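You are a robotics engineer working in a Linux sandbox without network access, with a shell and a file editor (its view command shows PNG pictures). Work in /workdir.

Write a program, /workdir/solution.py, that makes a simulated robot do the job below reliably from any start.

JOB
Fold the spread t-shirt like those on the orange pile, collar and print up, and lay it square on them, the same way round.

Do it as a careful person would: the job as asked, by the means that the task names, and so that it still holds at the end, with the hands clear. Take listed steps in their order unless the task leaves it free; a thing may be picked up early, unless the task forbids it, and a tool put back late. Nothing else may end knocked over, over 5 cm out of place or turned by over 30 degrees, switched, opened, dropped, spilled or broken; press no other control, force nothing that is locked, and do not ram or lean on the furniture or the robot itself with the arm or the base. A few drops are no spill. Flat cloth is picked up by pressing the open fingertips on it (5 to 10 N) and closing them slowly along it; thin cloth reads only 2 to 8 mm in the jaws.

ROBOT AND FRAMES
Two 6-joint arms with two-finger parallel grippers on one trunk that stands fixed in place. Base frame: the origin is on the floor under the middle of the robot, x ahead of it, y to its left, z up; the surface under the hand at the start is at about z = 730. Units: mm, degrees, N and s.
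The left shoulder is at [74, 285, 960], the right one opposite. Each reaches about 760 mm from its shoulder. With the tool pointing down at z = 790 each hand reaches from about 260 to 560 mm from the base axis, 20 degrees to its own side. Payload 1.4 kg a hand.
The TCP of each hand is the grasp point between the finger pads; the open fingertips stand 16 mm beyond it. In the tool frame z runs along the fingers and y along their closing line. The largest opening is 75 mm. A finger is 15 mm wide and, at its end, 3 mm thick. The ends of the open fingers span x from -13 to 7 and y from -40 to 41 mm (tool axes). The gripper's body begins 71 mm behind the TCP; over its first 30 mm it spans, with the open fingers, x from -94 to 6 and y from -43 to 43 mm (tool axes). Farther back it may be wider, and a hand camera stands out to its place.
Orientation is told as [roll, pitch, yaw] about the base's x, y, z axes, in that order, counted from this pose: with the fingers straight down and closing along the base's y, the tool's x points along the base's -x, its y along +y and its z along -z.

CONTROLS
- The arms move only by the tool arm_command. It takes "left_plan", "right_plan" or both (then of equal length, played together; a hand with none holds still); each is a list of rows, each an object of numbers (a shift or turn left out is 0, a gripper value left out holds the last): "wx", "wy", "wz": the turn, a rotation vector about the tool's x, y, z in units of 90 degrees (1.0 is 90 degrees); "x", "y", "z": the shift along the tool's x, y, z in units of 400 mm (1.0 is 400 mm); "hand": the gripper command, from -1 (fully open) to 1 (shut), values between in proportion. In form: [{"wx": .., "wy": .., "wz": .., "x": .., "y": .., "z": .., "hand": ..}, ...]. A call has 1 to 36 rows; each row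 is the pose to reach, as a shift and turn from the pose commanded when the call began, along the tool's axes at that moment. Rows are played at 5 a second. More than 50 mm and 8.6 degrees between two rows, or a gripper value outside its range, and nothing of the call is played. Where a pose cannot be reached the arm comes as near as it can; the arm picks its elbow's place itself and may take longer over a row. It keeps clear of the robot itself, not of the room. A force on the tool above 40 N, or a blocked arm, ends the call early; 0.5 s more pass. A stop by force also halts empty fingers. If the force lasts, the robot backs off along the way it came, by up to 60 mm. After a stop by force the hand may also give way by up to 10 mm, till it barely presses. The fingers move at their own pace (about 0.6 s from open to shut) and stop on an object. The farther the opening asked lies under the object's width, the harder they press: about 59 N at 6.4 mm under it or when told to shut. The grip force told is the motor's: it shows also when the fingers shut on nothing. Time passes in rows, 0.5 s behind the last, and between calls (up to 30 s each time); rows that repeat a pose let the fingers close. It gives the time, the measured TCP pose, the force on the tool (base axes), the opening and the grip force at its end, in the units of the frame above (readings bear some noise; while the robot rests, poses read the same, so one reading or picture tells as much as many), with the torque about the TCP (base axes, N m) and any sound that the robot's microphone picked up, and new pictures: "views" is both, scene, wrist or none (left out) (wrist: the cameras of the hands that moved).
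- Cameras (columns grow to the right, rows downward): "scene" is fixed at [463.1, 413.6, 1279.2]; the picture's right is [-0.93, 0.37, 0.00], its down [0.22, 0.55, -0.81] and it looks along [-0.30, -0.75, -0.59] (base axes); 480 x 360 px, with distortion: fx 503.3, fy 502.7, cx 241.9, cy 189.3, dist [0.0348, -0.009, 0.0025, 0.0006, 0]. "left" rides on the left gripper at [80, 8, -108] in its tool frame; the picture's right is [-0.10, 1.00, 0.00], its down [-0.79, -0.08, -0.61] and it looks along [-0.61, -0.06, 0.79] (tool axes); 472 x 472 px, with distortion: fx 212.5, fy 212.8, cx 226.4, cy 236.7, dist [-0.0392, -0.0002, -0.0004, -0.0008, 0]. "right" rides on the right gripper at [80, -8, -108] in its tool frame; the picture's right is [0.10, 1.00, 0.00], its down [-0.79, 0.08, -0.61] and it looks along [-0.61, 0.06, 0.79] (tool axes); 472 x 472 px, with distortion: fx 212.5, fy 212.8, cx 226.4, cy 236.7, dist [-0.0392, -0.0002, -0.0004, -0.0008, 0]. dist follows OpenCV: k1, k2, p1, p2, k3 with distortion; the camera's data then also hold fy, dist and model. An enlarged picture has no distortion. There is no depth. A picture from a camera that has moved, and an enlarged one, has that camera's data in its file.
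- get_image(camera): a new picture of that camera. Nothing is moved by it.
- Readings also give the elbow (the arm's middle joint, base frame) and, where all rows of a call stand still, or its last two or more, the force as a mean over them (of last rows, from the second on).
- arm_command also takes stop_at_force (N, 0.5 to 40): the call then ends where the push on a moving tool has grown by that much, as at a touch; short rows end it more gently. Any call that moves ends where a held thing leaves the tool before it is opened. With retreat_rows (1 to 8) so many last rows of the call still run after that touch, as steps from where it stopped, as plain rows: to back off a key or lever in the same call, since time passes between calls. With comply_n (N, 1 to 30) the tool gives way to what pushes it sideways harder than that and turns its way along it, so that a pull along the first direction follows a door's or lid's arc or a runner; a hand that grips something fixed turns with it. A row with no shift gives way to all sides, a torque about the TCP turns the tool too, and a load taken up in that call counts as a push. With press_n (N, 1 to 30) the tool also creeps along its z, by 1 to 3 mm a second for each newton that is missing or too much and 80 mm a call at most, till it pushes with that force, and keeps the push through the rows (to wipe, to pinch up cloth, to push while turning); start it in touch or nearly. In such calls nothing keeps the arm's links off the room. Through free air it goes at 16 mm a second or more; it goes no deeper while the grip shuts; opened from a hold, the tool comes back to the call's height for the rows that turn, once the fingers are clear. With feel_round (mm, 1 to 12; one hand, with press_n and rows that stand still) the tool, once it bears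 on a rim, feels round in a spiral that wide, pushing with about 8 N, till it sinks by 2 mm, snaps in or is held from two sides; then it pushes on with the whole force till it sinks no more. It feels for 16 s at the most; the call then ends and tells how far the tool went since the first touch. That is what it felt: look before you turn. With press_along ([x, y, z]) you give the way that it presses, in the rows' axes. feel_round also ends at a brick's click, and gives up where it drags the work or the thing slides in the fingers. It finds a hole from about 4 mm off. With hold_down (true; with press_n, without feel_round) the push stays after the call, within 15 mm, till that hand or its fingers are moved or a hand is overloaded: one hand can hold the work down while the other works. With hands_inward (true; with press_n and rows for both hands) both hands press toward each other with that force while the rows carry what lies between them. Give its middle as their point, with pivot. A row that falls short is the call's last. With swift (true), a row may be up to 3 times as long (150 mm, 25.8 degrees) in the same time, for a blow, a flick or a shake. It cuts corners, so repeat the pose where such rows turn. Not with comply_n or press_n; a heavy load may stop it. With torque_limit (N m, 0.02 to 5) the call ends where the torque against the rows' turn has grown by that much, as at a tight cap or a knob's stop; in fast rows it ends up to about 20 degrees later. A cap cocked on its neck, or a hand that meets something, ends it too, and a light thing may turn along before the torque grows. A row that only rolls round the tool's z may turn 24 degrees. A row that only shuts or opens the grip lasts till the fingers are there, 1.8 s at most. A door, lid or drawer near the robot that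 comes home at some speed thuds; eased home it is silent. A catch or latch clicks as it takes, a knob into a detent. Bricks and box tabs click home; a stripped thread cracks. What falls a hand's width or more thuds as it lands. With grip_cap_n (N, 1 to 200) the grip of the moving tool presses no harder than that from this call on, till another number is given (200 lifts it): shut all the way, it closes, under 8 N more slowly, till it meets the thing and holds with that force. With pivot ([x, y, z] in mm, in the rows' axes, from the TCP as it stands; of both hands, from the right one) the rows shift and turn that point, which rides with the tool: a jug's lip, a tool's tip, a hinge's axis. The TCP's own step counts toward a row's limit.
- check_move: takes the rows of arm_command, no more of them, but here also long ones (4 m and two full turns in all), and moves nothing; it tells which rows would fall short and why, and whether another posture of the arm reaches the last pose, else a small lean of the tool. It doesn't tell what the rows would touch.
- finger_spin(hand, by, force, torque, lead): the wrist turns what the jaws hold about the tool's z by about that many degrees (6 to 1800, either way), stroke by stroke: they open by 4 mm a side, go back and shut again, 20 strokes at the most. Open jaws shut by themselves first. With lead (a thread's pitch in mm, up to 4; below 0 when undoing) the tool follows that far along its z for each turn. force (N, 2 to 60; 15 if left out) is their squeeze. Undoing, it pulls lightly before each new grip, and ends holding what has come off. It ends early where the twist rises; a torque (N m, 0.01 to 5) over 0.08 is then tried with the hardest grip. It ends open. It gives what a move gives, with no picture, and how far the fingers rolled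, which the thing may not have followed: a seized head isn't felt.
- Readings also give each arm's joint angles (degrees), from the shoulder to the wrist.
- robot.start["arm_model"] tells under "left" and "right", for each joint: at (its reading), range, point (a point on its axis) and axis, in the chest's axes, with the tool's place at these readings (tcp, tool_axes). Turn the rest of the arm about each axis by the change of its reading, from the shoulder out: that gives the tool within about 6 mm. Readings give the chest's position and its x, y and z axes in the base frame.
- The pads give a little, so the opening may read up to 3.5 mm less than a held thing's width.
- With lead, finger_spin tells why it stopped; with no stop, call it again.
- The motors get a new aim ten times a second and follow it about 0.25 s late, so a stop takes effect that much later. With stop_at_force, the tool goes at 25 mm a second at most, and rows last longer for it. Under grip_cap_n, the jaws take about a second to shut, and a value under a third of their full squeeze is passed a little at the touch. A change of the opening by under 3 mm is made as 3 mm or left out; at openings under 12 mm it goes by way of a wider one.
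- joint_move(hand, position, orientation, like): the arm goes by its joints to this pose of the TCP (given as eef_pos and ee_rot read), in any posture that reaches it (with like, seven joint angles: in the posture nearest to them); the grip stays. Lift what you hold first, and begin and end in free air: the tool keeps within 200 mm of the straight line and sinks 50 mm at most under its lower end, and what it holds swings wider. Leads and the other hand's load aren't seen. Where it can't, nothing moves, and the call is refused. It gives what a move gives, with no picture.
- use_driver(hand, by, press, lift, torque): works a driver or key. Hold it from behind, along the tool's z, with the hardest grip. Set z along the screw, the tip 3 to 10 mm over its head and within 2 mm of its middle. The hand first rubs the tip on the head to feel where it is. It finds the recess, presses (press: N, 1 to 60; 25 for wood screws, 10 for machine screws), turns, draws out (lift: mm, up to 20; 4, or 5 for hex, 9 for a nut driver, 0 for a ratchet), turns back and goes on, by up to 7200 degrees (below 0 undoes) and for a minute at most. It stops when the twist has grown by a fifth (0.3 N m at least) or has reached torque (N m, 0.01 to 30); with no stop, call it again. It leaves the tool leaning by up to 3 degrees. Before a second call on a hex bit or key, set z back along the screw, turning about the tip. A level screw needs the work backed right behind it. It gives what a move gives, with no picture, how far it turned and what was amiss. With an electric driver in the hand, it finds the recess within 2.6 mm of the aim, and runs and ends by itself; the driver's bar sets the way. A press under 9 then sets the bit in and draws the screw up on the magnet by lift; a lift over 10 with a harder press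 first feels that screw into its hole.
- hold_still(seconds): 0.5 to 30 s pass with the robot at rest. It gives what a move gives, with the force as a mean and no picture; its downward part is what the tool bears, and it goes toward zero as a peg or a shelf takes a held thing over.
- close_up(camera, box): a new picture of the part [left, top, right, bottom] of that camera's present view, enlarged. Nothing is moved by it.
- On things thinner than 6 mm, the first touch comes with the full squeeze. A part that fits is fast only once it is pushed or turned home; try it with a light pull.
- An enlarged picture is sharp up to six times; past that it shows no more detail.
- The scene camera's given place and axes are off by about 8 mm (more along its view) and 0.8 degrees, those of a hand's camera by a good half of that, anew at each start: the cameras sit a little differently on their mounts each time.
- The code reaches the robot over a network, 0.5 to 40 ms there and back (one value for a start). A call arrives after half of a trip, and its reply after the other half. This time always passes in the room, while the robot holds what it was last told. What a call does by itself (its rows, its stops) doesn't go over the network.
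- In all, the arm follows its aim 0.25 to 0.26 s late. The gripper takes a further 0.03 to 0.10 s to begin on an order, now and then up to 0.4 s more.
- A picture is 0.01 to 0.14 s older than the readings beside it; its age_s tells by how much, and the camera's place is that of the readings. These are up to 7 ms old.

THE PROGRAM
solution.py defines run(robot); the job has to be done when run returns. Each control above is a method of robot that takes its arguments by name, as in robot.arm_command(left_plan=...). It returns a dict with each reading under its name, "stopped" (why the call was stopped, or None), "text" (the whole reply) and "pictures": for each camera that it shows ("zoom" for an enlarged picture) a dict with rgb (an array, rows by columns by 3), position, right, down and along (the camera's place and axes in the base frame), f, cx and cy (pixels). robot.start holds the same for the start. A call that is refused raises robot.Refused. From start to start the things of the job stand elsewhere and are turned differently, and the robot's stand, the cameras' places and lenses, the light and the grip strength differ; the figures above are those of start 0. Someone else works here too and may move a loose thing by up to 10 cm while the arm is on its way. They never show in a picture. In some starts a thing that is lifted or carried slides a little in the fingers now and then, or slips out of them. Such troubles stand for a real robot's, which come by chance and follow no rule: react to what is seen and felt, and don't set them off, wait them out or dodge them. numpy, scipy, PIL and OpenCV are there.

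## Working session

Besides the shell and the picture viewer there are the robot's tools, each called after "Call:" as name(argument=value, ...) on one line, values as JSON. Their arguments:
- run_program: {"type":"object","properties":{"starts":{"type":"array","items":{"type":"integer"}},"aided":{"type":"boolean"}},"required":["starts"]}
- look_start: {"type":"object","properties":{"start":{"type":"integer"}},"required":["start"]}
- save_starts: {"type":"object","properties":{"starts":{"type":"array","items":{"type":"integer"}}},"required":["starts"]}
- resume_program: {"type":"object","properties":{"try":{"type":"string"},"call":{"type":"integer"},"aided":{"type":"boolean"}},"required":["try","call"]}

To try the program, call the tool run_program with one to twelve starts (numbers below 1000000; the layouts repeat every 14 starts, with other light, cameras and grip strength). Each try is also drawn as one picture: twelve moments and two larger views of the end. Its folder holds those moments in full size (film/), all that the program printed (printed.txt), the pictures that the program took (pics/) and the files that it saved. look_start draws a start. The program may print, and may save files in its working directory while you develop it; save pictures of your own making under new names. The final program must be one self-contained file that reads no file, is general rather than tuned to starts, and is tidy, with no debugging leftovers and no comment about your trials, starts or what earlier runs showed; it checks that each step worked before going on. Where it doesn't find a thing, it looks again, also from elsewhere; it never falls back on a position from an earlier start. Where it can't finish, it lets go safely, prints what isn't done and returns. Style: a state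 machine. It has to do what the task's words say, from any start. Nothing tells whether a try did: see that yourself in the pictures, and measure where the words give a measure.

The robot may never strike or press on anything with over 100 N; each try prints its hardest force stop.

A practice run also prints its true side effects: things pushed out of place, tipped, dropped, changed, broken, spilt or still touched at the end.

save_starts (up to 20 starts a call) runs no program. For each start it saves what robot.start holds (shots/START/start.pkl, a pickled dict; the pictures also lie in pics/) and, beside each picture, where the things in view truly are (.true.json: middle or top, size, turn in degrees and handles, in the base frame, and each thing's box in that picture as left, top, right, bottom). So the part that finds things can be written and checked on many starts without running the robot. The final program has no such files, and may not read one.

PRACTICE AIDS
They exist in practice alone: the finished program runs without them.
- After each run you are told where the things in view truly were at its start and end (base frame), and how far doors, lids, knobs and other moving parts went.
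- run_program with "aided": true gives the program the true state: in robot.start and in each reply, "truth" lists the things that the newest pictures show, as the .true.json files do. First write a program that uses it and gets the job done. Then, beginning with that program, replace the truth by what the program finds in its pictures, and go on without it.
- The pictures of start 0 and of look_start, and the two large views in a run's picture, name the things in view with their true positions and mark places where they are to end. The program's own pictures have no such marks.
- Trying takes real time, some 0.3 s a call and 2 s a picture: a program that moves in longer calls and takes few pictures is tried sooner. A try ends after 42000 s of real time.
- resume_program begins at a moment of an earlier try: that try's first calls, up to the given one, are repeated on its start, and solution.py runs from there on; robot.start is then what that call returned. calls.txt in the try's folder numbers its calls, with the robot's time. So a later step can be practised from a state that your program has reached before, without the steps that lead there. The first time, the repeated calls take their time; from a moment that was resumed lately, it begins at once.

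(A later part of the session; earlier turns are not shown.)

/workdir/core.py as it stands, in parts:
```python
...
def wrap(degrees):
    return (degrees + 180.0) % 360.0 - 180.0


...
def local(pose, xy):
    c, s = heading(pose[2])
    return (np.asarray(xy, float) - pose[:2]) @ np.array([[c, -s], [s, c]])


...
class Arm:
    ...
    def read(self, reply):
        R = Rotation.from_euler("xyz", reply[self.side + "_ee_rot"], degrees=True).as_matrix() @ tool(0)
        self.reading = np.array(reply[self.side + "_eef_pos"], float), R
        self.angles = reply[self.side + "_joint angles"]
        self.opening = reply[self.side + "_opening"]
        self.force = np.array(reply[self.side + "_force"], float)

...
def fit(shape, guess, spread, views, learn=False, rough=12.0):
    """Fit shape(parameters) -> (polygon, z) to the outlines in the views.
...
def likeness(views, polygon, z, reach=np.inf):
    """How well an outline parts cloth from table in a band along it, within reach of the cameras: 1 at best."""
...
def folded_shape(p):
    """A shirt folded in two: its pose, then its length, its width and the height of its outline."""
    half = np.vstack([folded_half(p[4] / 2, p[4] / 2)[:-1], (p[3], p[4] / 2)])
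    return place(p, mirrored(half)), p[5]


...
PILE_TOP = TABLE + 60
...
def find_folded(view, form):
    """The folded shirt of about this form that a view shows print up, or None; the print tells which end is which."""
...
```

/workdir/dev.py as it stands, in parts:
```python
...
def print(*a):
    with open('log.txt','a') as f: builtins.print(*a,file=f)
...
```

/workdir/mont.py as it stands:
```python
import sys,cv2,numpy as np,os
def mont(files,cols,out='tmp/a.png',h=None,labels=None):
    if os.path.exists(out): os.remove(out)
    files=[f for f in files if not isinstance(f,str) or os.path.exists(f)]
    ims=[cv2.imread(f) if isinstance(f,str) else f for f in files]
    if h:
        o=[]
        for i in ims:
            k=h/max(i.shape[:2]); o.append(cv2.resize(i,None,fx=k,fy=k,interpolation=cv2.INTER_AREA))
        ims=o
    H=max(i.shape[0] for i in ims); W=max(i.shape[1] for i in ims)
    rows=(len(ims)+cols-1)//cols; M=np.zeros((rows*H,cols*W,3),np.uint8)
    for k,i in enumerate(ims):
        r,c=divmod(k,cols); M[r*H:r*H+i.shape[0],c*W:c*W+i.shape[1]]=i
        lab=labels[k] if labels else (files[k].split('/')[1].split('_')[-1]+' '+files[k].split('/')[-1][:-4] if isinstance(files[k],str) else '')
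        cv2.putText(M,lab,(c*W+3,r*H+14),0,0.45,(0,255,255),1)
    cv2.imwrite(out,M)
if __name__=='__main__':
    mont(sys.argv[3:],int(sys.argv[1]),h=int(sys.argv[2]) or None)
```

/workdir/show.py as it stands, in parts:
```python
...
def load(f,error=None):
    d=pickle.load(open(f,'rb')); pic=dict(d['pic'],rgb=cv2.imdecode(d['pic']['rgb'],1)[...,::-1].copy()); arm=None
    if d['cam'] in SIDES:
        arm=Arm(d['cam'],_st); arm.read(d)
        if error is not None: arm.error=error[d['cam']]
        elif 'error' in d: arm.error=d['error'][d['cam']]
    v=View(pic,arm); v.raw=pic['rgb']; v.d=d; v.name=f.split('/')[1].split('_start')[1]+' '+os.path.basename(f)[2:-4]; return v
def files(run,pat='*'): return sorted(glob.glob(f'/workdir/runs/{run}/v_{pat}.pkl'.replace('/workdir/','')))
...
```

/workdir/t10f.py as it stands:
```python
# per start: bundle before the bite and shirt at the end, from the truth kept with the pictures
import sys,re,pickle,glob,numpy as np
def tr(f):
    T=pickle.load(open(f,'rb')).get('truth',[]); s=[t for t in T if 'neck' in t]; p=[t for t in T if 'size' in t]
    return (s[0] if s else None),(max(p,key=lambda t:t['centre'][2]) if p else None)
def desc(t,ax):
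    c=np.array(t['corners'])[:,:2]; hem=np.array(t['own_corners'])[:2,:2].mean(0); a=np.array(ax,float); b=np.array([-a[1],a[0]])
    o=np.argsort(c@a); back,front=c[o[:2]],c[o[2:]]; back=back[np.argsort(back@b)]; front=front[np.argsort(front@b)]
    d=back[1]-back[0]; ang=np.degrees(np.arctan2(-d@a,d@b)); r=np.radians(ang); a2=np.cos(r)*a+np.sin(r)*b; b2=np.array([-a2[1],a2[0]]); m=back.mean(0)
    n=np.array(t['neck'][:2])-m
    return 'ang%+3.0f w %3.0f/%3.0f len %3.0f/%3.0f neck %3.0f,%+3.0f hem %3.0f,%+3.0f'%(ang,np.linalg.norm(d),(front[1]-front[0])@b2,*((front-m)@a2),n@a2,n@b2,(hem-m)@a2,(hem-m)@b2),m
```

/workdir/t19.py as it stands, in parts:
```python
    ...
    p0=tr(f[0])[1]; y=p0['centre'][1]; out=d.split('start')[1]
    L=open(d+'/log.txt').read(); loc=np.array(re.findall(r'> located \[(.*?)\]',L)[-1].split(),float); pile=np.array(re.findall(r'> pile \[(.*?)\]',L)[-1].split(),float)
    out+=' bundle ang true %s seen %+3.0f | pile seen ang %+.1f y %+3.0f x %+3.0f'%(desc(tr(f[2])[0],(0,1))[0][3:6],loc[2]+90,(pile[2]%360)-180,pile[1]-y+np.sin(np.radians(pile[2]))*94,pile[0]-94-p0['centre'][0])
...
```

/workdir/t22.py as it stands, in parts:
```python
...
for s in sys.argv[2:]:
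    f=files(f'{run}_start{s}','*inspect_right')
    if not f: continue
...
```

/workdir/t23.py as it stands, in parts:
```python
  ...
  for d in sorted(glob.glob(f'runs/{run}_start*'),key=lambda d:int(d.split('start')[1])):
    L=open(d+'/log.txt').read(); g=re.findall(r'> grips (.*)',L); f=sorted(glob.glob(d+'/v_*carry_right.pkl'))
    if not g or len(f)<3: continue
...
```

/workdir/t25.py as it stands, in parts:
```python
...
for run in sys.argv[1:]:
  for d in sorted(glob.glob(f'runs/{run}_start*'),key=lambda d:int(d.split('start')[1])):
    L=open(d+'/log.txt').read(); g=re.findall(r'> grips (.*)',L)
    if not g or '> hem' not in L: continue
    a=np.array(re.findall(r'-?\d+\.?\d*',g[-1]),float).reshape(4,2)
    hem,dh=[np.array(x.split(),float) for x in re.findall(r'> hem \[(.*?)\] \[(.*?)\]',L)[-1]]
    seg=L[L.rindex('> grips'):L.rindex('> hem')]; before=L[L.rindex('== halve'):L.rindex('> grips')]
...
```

View /workdir/tmp/a.png

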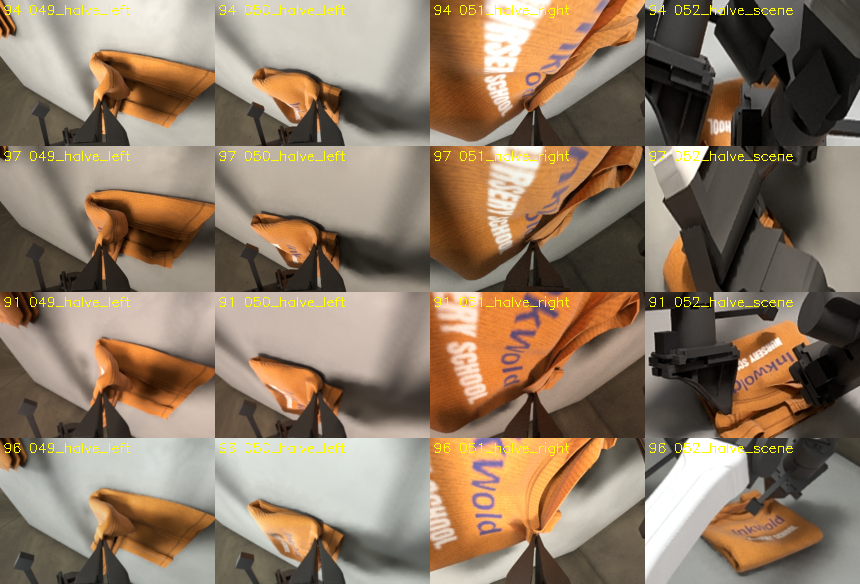

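```bash
cd /workdir && cat > t27.py <<'E'
# true hem in the found frame: when measured, at landing, after release
from t10f import *
import re
for run in sys.argv[1:]:
  for d in sorted(glob.glob(f'runs/{run}_start*'),key=lambda d:int(d.split('start')[1])):
    L=open(d+'/log.txt').read()
    if '> hem' not in L: continue
    hem,dh=[np.array(x.split(),float) for x in re.findall(r'> hem \[(.*?)\] \[(.*?)\]',L)[-1]]
    c,s=np.cos(np.radians(hem[2])),np.sin(np.radians(hem[2])); loc=lambda p:(np.array(p)[...,:2]-hem[:2])@np.array([[c,-s],[s,c]])
    f=sorted(glob.glob(d+'/v_*halve_*')); k=[i for i,x in enumerate(f) if 'scene' in x][-1]; out=d[5:].replace('start','')+' swing%+4.0f,%+2.0f'%(dh[0],dh[2])
    for x in (f[k-3],f[k],sorted(glob.glob(d+'/v_*carry_right.pkl'))[2]):
        t=tr(x)[0]
        if not t: out+=' | -'; continue
        h=loc(t['own_corners'][:2]); out+=' | hem%+3.0f,%+3.0f gap%3.0f mid%+4.0f,%+3.0f neck%+4.0f,%+3.0f,%d'%(*h.mean(0),abs(h[0,1]-h[1,1]),*loc(t['centre']),*loc(t['neck']),t['neck'][2]-730)
    print(out, desc(t,(0,1))[0][:6],'%+3.0f'%(hem[2]-90))
E
python t27.py 023 024
```

```text
023_46 swing -17,+3 | hem +3, -6 gap 54 mid-130,-10 neck-153,-14,93 | hem+10, -1 gap 58 mid -84, -8 neck -30, -2,35 | hem+11, -4 gap 60 mid -86,-10 neck  +1, -0,12 ang+11  +4
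023_49 swing  -3,+2 | hem-10, +6 gap 44 mid-135, +6 neck-136, +6,92 | hem -7, +3 gap 45 mid -96, +7 neck -31,+12,17 | hem-11, -8 gap 45 mid-101, +2 neck -21,+12,17 ang +2  +0
023_53 swing  -8,-1 | hem -6, +3 gap 44 mid-132, -2 neck-167, -3,106 | hem -4, +6 gap 49 mid -94, +1 neck -57, +6,33 | hem -5, +6 gap 48 mid -93, +2 neck  -4,+10,16 ang +8  +1
023_56 swing -44,+2 | hem -2,+11 gap 58 mid-134, -5 neck-174,-40,98 | hem+13, +5 gap 61 mid -83,+16 neck -58, -3,30 | hem+16, +1 gap 60 mid -81,+14 neck  +3, -0,6 ang +4  +5
023_57 swing +12,-1 | hem-18,+16 gap 40 mid-135, +9 neck-163,+19,113 | hem-18,+14 gap 38 mid -99, +3 neck -59,+11,33 | hem-17,+15 gap 38 mid -98, +3 neck -12,+21,18 ang +2  -3
023_61 swing  +6,+0 | hem +7, +9 gap 47 mid-121, +1 neck-144, +3,91 | hem+17,+11 gap 47 mid -81, +2 neck -52, -1,29 | hem+15, +4 gap 46 mid -83, -1 neck  +0, -2,13 ang +3  +4
023_73 swing -12,+2 | hem +2, +5 gap 67 mid-122, -4 neck-143, -2,104 | hem +3, +5 gap 68 mid -87, -0 neck -40, +9,40 | hem +5, +4 gap 67 mid -85, -2 neck  +6,+18,10 ang +8  +3
023_76 swing -26,+5 | hem -2,-14 gap 47 mid-127,-16 neck-168,-15,98 | hem+11, -9 gap 44 mid -74,-10 neck -57, -2,35 | hem+11, -8 gap 42 mid -74, -9 neck -65, -0,30 ang+19  +7
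023_78 swing -18,+3 | hem +2, -1 gap 50 mid-127, -2 neck-152, -6,107 | hem+14, +3 gap 50 mid -81, +4 neck -55, +9,36 | hem+13, +3 gap 48 mid -81, +4 neck -10,+10,21 ang +9  +3
023_79 swing -40,+7 | hem -9, -3 gap 43 mid-138, -9 neck-136,-30,118 | hem -0, -8 gap 47 mid -96, -3 neck -40, -7,38 | hem -0,-17 gap 47 mid -97, -7 neck -11,-16,8 ang +8  +8
023_80 swing +21,-2 | hem-10, +5 gap 35 mid-136, +5 neck-165,+17,115 | hem +5,+10 gap 36 mid -87, -5 neck -65, +8,29 | hem +5, +7 gap 32 mid -86, -8 neck  -3,+16,16 ang +3  -6
024_30 swing -24,+7 | hem -0,+10 gap 56 mid-128, +4 neck-146, -7,126 | hem +8,+11 gap 54 mid -83, +9 neck -47, +2,35 | hem +9,+12 gap 53 mid -82, +9 neck  +9, +9,8 ang+15 +10
024_87 swing -33,+6 | hem +3,+29 gap116 mid-130, -0 neck-159,-13,117 | hem+12,+27 gap109 mid -79, +4 neck -42, -1,34 | hem+16,+28 gap114 mid -77, +3 neck +10,+10,6 ang+14  +8
024_88 swing -42,+7 | hem -2, -4 gap 66 mid-135,-12 neck-158,-35,122 | hem +3, -5 gap 65 mid -88, -3 neck -39,-10,36 | hem +4, -5 gap 68 mid -89, -4 neck  +5,-10,8 ang+10 +11
024_89 swing -24,+5 | hem -2, +6 gap 68 mid-129, -5 neck-157,-16,121 | hem +8, +9 gap 60 mid -77, +2 neck -44, -7,34 | hem+10, +9 gap 61 mid -75, +1 neck +21, +7,6 ang+13  +7
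024_90 swing -39,+4 | hem +4, -5 gap 65 mid-124,-22 neck-162,-33,118 | hem+12, -7 gap 63 mid -81, -3 neck -44, -6,36 | hem+14,-13 gap 70 mid -80, -7 neck +11,-12,7 ang +3  +4
024_91 swing -12,-1 | hem -2, +7 gap 58 mid-129, +5 neck-153, -5,120 | hem +3, +3 gap 60 mid -86,+14 neck -46,+11,33 | hem +5, +3 gap 63 mid -85,+13 neck  +2,+13,13 ang +4  +3
024_92 swing -33,+7 | hem +4,+10 gap 58 mid-130, +2 neck-146,-15,119 | hem+14, +6 gap 58 mid -82,+11 neck -25, -1,35 | hem+19, +9 gap 58 mid -81,+10 neck  +1, -2,6 ang +9 +10
024_93 swing -34,+4 | hem -2, +1 gap 70 mid-131,-11 neck-143,-30,120 | hem +4, -1 gap 66 mid -86, -1 neck -25,-12,33 | hem +4, -1 gap 67 mid -87, +0 neck  -6, +3,17 ang +8  +7
024_94 swing -21,+3 | hem -9,+10 gap 62 mid-137, +0 neck-165,-13,112 | hem +0,+13 gap 59 mid -85, +3 neck -48, -8,33 | hem +0,+14 gap 58 mid -85, +3 neck -55, -6,37 ang+15  +8
024_95 swing  -2,+1 | hem -3, -4 gap 48 mid-130, -5 neck-162, -8,100 | hem +5, -3 gap 53 mid -81, -3 neck -47, -9,27 | hem +5, -5 gap 55 mid -81, -4 neck +14, -8,8 ang -2  -2
024_96 swing  -9,+2 | hem -1, +4 gap 71 mid-132, +6 neck-158, +3,122 | hem +2, +3 gap 70 mid -94,+10 neck -41, +7,37 | hem +2, -2 gap 75 mid -96, +9 neck  -6, -2,14 ang +1  +5
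024_97 swing -32,+6 | hem-13, +6 gap 52 mid-129, -6 neck-156,-22,110 | hem +1, +5 gap 50 mid -78, -1 neck -51, -4,29 | hem +2, +2 gap 50 mid -80, -3 neck -53, -4,34 ang+17 +10
```

```bash
cd /workdir && python stage.py 024 halve 1.3; cp tmp/a.png tmp/b.png; python stage.py 024 carry 1.3; python - <<'E'
import cv2,numpy as np
a,b=cv2.imread('tmp/b.png'),cv2.imread('tmp/a.png'); w=max(a.shape[1],b.shape[1])
cv2.imwrite('tmp/a.png',np.vstack([np.pad(x,((0,0),(0,w-x.shape[1]),(0,0))) for x in (a,b)]))
E
for d in runs/024_start*; do echo ${d#runs/024_start} $(grep -h "located" $d/log.txt | sed -n '$!p' | tail -2 | sed 's/.*\[//;s/\].*//' | awk '{$1="";$2="";printf "%s |",$0}'); done
```

```text
30 90.1 84.2 91.5 | 93.5 85.4 93. 81.3 80.4 |
87 91.7 89.9 74.9 | 88.9 89.3 84.5 81.6 109.2 |
88 91.5 82.3 99.1 | 94.4 82. 92.7 80.1 84.7 |
89 90.4 92.2 82.3 | 90.7 92.6 82.1 81.7 87.9 |
90 87.8 92.9 84.3 | 88.4 95.1 76.3 84.5 94. |
91 90.8 84.3 100.1 | 94.2 85.8 90.7 89.5 83.5 |
92 86.4 83.4 86.3 | 92.4 89.2 80. 88.3 91.1 |
93 87.6 88.1 83.3 | 91.6 89.3 84.1 87.1 91.6 |
94 87.6 88.1 82. | 93.1 88.7 76.7 87.7 92.7 |
95 85. 85.3 82. | 86.7 86.6 77.5 98.8 83.6 |
96 92.9 85.2 92.7 | 93.1 87.6 96.9 77.9 83.6 |
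97 87.6 79.3 97.5 | 94.6 86.5 93.1 82.6 80.4 |
```

View /workdir/tmp/a.png

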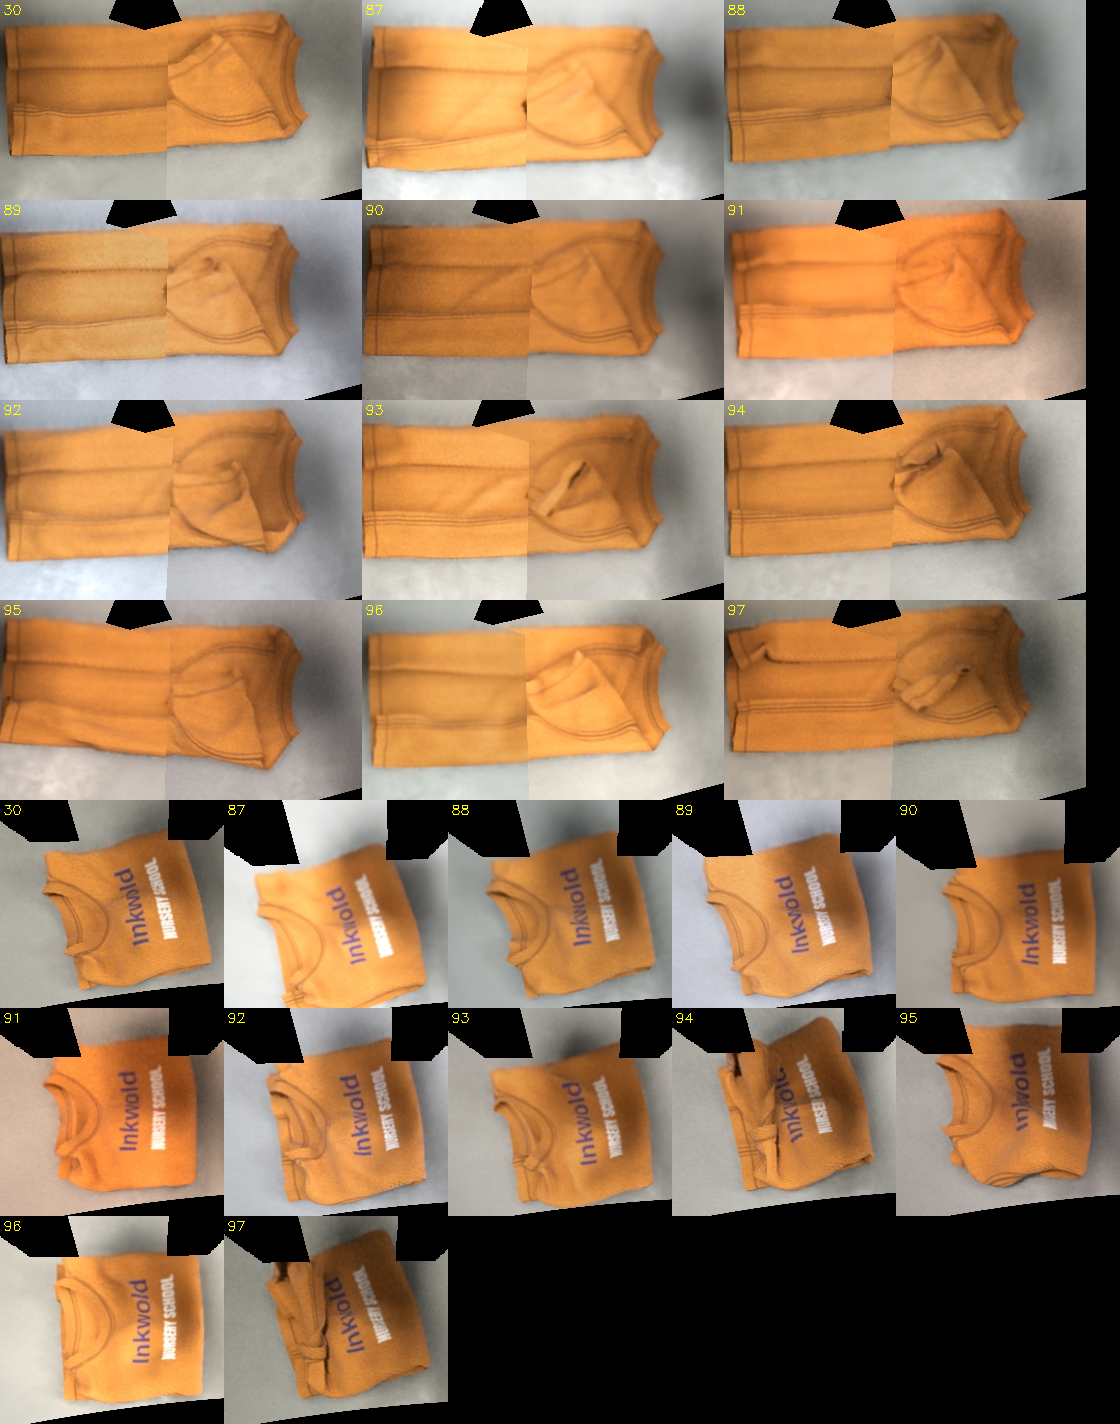

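```bash
cd /workdir && python t19.py 024; cat > t28.py <<'E'
from show import *
run=sys.argv[1]; ims=[];lab=[]
for s in sys.argv[2:]:
    f=files(f'{run}_start{s}','*halve_*'); k=[i for i,x in enumerate(f) if 'scene' in x][-1]
    for x in f[3:k-3]:
        v=load(x)
        if v.arm.opening<55: ims.append(v.raw[70:310,90:370,::-1]); lab.append(v.name)
mont(ims,4,h=200,labels=lab)
E
python t28.py 024 94 97 91 96 88
```

```text
30 bundle ang true +15 seen +14 | pile seen ang +0.0 y  -6 x  -2 | hem y -4 neck y -4 mid +0 | hem y +2 neck y -5 mid +1 | hem y +6 neck y +0 mid +1 ang +6
87 bundle ang true +14 seen +16 | pile seen ang -0.3 y  -5 x  -6 | hem y+22 neck y +1 mid +3 | hem y+14 neck y -5 mid +4 | hem y+19 neck y -2 mid +5 ang +1
88 bundle ang true +10 seen +14 | pile seen ang +0.4 y -12 x  -6 | hem y-14 neck y-17 mid -8 | hem y -6 neck y-10 mid +8 | hem y +2 neck y +3 mid+10 ang +1
89 bundle ang true +13 seen +14 | pile seen ang +0.1 y  -7 x  +0 | hem y -7 neck y-11 mid +1 | hem y +0 neck y-13 mid +5 | hem y +6 neck y -8 mid +8 ang +0
90 bundle ang true  +3 seen  +4 | pile seen ang +0.4 y  -6 x -12 | hem y +4 neck y +2 mid +5 | hem y +2 neck y -1 mid +4 | hem y -0 neck y -3 mid +2 ang -0
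91 bundle ang true  +4 seen  +4 | pile seen ang +1.0 y  +5 x +10 | hem y-11 neck y -1 mid-10 | hem y-16 neck y -2 mid -1 | hem y-10 neck y +3 mid -1 ang +4
92 bundle ang true  +9 seen +11 | pile seen ang -0.1 y  -5 x  -1 | hem y +2 neck y -7 mid +3 | hem y +6 neck y -2 mid +8 | hem y+13 neck y +4 mid+10 ang +1
93 bundle ang true  +8 seen +11 | pile seen ang +1.0 y  +2 x  -2 | hem y +4 neck y+11 mid +4 | hem y +4 neck y+12 mid +5 | hem y +0 neck y +8 mid +2 ang +2
94 bundle ang true +15 seen +17 | pile seen ang +1.4 y  +9 x +15 | hem y -7 neck y-20 mid -7 | hem y +8 neck y +1 mid +9 | hem y+19 neck y+11 mid+10 ang +9
95 bundle ang true  -2 seen  +1 | pile seen ang +0.5 y  -3 x  -2 | hem y +3 neck y -4 mid +6 | hem y +2 neck y -8 mid +6 | hem y +8 neck y -3 mid +5 ang +3
96 bundle ang true  +1 seen  +2 | pile seen ang +0.4 y  -4 x  +3 | hem y +6 neck y +6 mid +5 | hem y +1 neck y +5 mid +8 | hem y +0 neck y +1 mid +5 ang +0
97 bundle ang true +17 seen +18 | pile seen ang +0.7 y  +6 x  -1 | hem y +2 neck y -4 mid -3 | hem y +6 neck y +7 mid +8 | hem y +9 neck y+10 mid +9 ang +4
```

View /workdir/tmp/a.png

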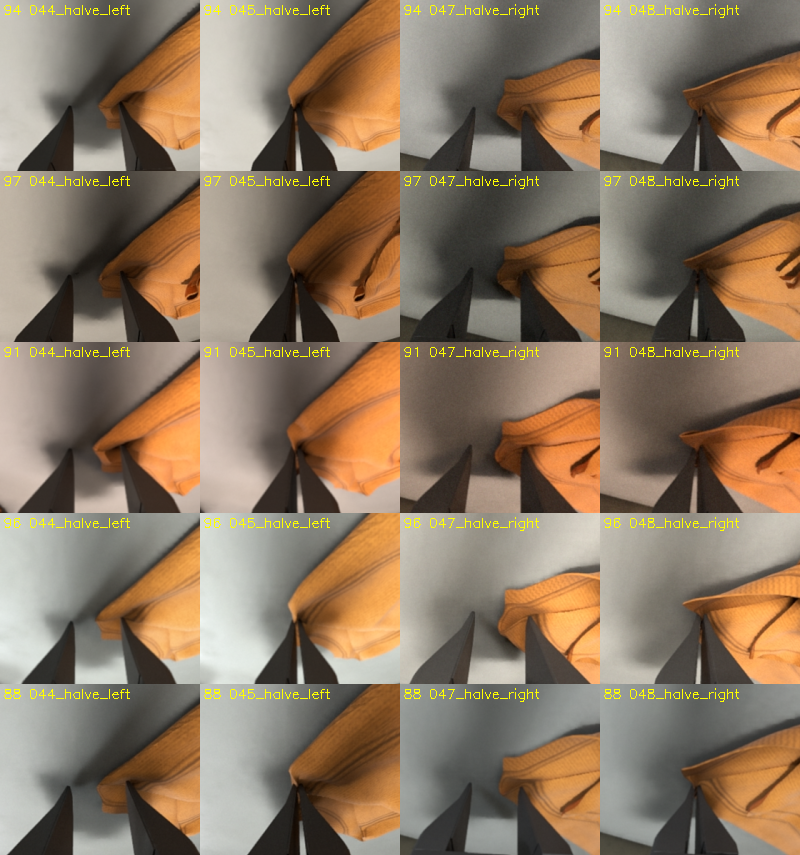

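```bash
cd /workdir && cat > t29.py <<'E'
# the program's end measurement against the truth
from show import *
from t10f import tr,desc
import re
for run in sys.argv[1:]:
  for d in sorted(glob.glob(f'runs/{run}_start*'),key=lambda d:int(d.split('start')[1])):
    fs=files(d[5:],'*inspect_right')
    if not fs: continue
    L=open(d+'/log.txt').read(); pile=np.array(re.findall(r'> pile \[(.*?)\]',L)[-1].split(),float)
    vs=[load(f) for f in fs]; g=find_folded(vs[0],[*pile[3:5],PILE_TOP+20])
    laid=fit(folded_shape,g,[20,20,8,15,15,10],vs,rough=20.)[0]
    P=local(pile,folded_shape(laid)[0]); Q=local(pile,folded_shape(pile)[0])
    p0=tr(files(d[5:],'*carry_right')[0])[1]; e=tr(fs[0])[0]; c=np.array(e['corners'])[:,:2]-p0['centre'][:2]
    print(d[5:].replace('start',''),'ang%+3.0f size %3.0f x %3.0f z %3.0f'%(wrap(laid[2]-pile[2]),*laid[3:]),'like %.2f'%likeness(vs,*folded_shape(laid)),'edges collar,left',(Q.min(0)-P.min(0)).round().astype(int),'fold,right',(P.max(0)-Q.max(0)).round().astype(int),'| true corners',(c.max(0)-(94.5,81.5)).round().astype(int),(-c.min(0)-(94.5,81.5)).round().astype(int),desc(e,(1,0))[0][:6])
E
python t29.py 023 024
```

```text
023_46 ang +2 size 188 x 162 z 829 like 0.99 edges collar,left [ 2 11] fold,right [-1 -8] | true corners [12  2] [-2  2] ang +2
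023_49 ang +3 size 185 x 160 z 827 like 1.00 edges collar,left [-8 10] fold,right [ 9 -4] | true corners [-4  4] [10  2] ang +6
023_53 ang +4 size 187 x 174 z 825 like 0.99 edges collar,left [-1 21] fold,right [11  3] | true corners [-4 -2] [14  8] ang +4
023_56 ang +4 size 190 x 171 z 825 like 0.99 edges collar,left [ 6 25] fold,right [ 6 -8] | true corners [14 12] [4 0] ang +7
023_57 ang +2 size 192 x 163 z 822 like 0.96 edges collar,left [-2 17] fold,right [  7 -12] | true corners [2 8] [12 -2] ang +5
023_61 ang +4 size 186 x 171 z 827 like 0.97 edges collar,left [-4 26] fold,right [ 9 -7] | true corners [12 24] [14 -2] ang +8
023_73 ang +3 size 185 x 165 z 819 like 1.00 edges collar,left [-2 14] fold,right [5 0] | true corners [-2  8] [4 0] ang +6
023_76 ang +4 size 179 x 166 z 823 like 1.00 edges collar,left [-11  22] fold,right [ 9 -8] | true corners [-10  14] [6 0] ang +7
023_78 ang +2 size 186 x 161 z 825 like 0.99 edges collar,left [-5 10] fold,right [ 4 -8] | true corners [0 0] [ 6 -4] ang +3
023_79 ang +1 size 186 x 175 z 828 like 0.98 edges collar,left [-8 17] fold,right [ 6 -3] | true corners [2 8] [2 4] ang +0
023_80 ang +9 size 190 x 166 z 822 like 1.00 edges collar,left [ 9 27] fold,right [10 -2] | true corners [18 22] [8 6] ang+12
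024_30 ang +4 size 177 x 165 z 827 like 1.00 edges collar,left [-10  11] fold,right [6 3] | true corners [2 6] [6 8] ang +6
024_87 ang -4 size 177 x 175 z 826 like 1.00 edges collar,left [-6 17] fold,right [2 7] | true corners [-2 14] [-4 12] ang -3
024_88 ang -1 size 187 x 173 z 824 like 1.00 edges collar,left [ 0 24] fold,right [ -1 -11] | true corners [ 4 14] [-6  4] ang -1
024_89 ang +1 size 182 x 175 z 821 like 1.00 edges collar,left [-8 20] fold,right [ 3 -4] | true corners [-2 12] [-2  2] ang -1
024_90 ang -2 size 189 x 171 z 824 like 1.00 edges collar,left [ 1 13] fold,right [3 3] | true corners [8 6] [0 6] ang -1
024_91 ang +3 size 182 x 175 z 823 like 0.99 edges collar,left [-3 13] fold,right [2 6] | true corners [ 0 -2] [ 2 14] ang +4
024_92 ang +4 size 190 x 177 z 826 like 0.99 edges collar,left [-2 28] fold,right [11 -3] | true corners [ 0 10] [2 4] ang +2
024_93 ang +3 size 180 x 174 z 833 like 0.98 edges collar,left [-17  21] fold,right [12 -3] | true corners [-12   4] [12 10] ang +4
024_94 ang +5 size 178 x 180 z 826 like 1.00 edges collar,left [-9 31] fold,right [10 -1] | true corners [-8 18] [8 6] ang +9
024_95 ang +2 size 183 x 185 z 828 like 0.98 edges collar,left [-4 26] fold,right [4 3] | true corners [ 6 10] [2 2] ang +4
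024_96 ang +2 size 187 x 172 z 829 like 1.00 edges collar,left [-5 18] fold,right [ 4 -4] | true corners [0 8] [2 4] ang +1
024_97 ang +4 size 176 x 166 z 832 like 0.99 edges collar,left [-14  18] fold,right [ 8 -5] | true corners [-6  6] [4 0] ang +4
```

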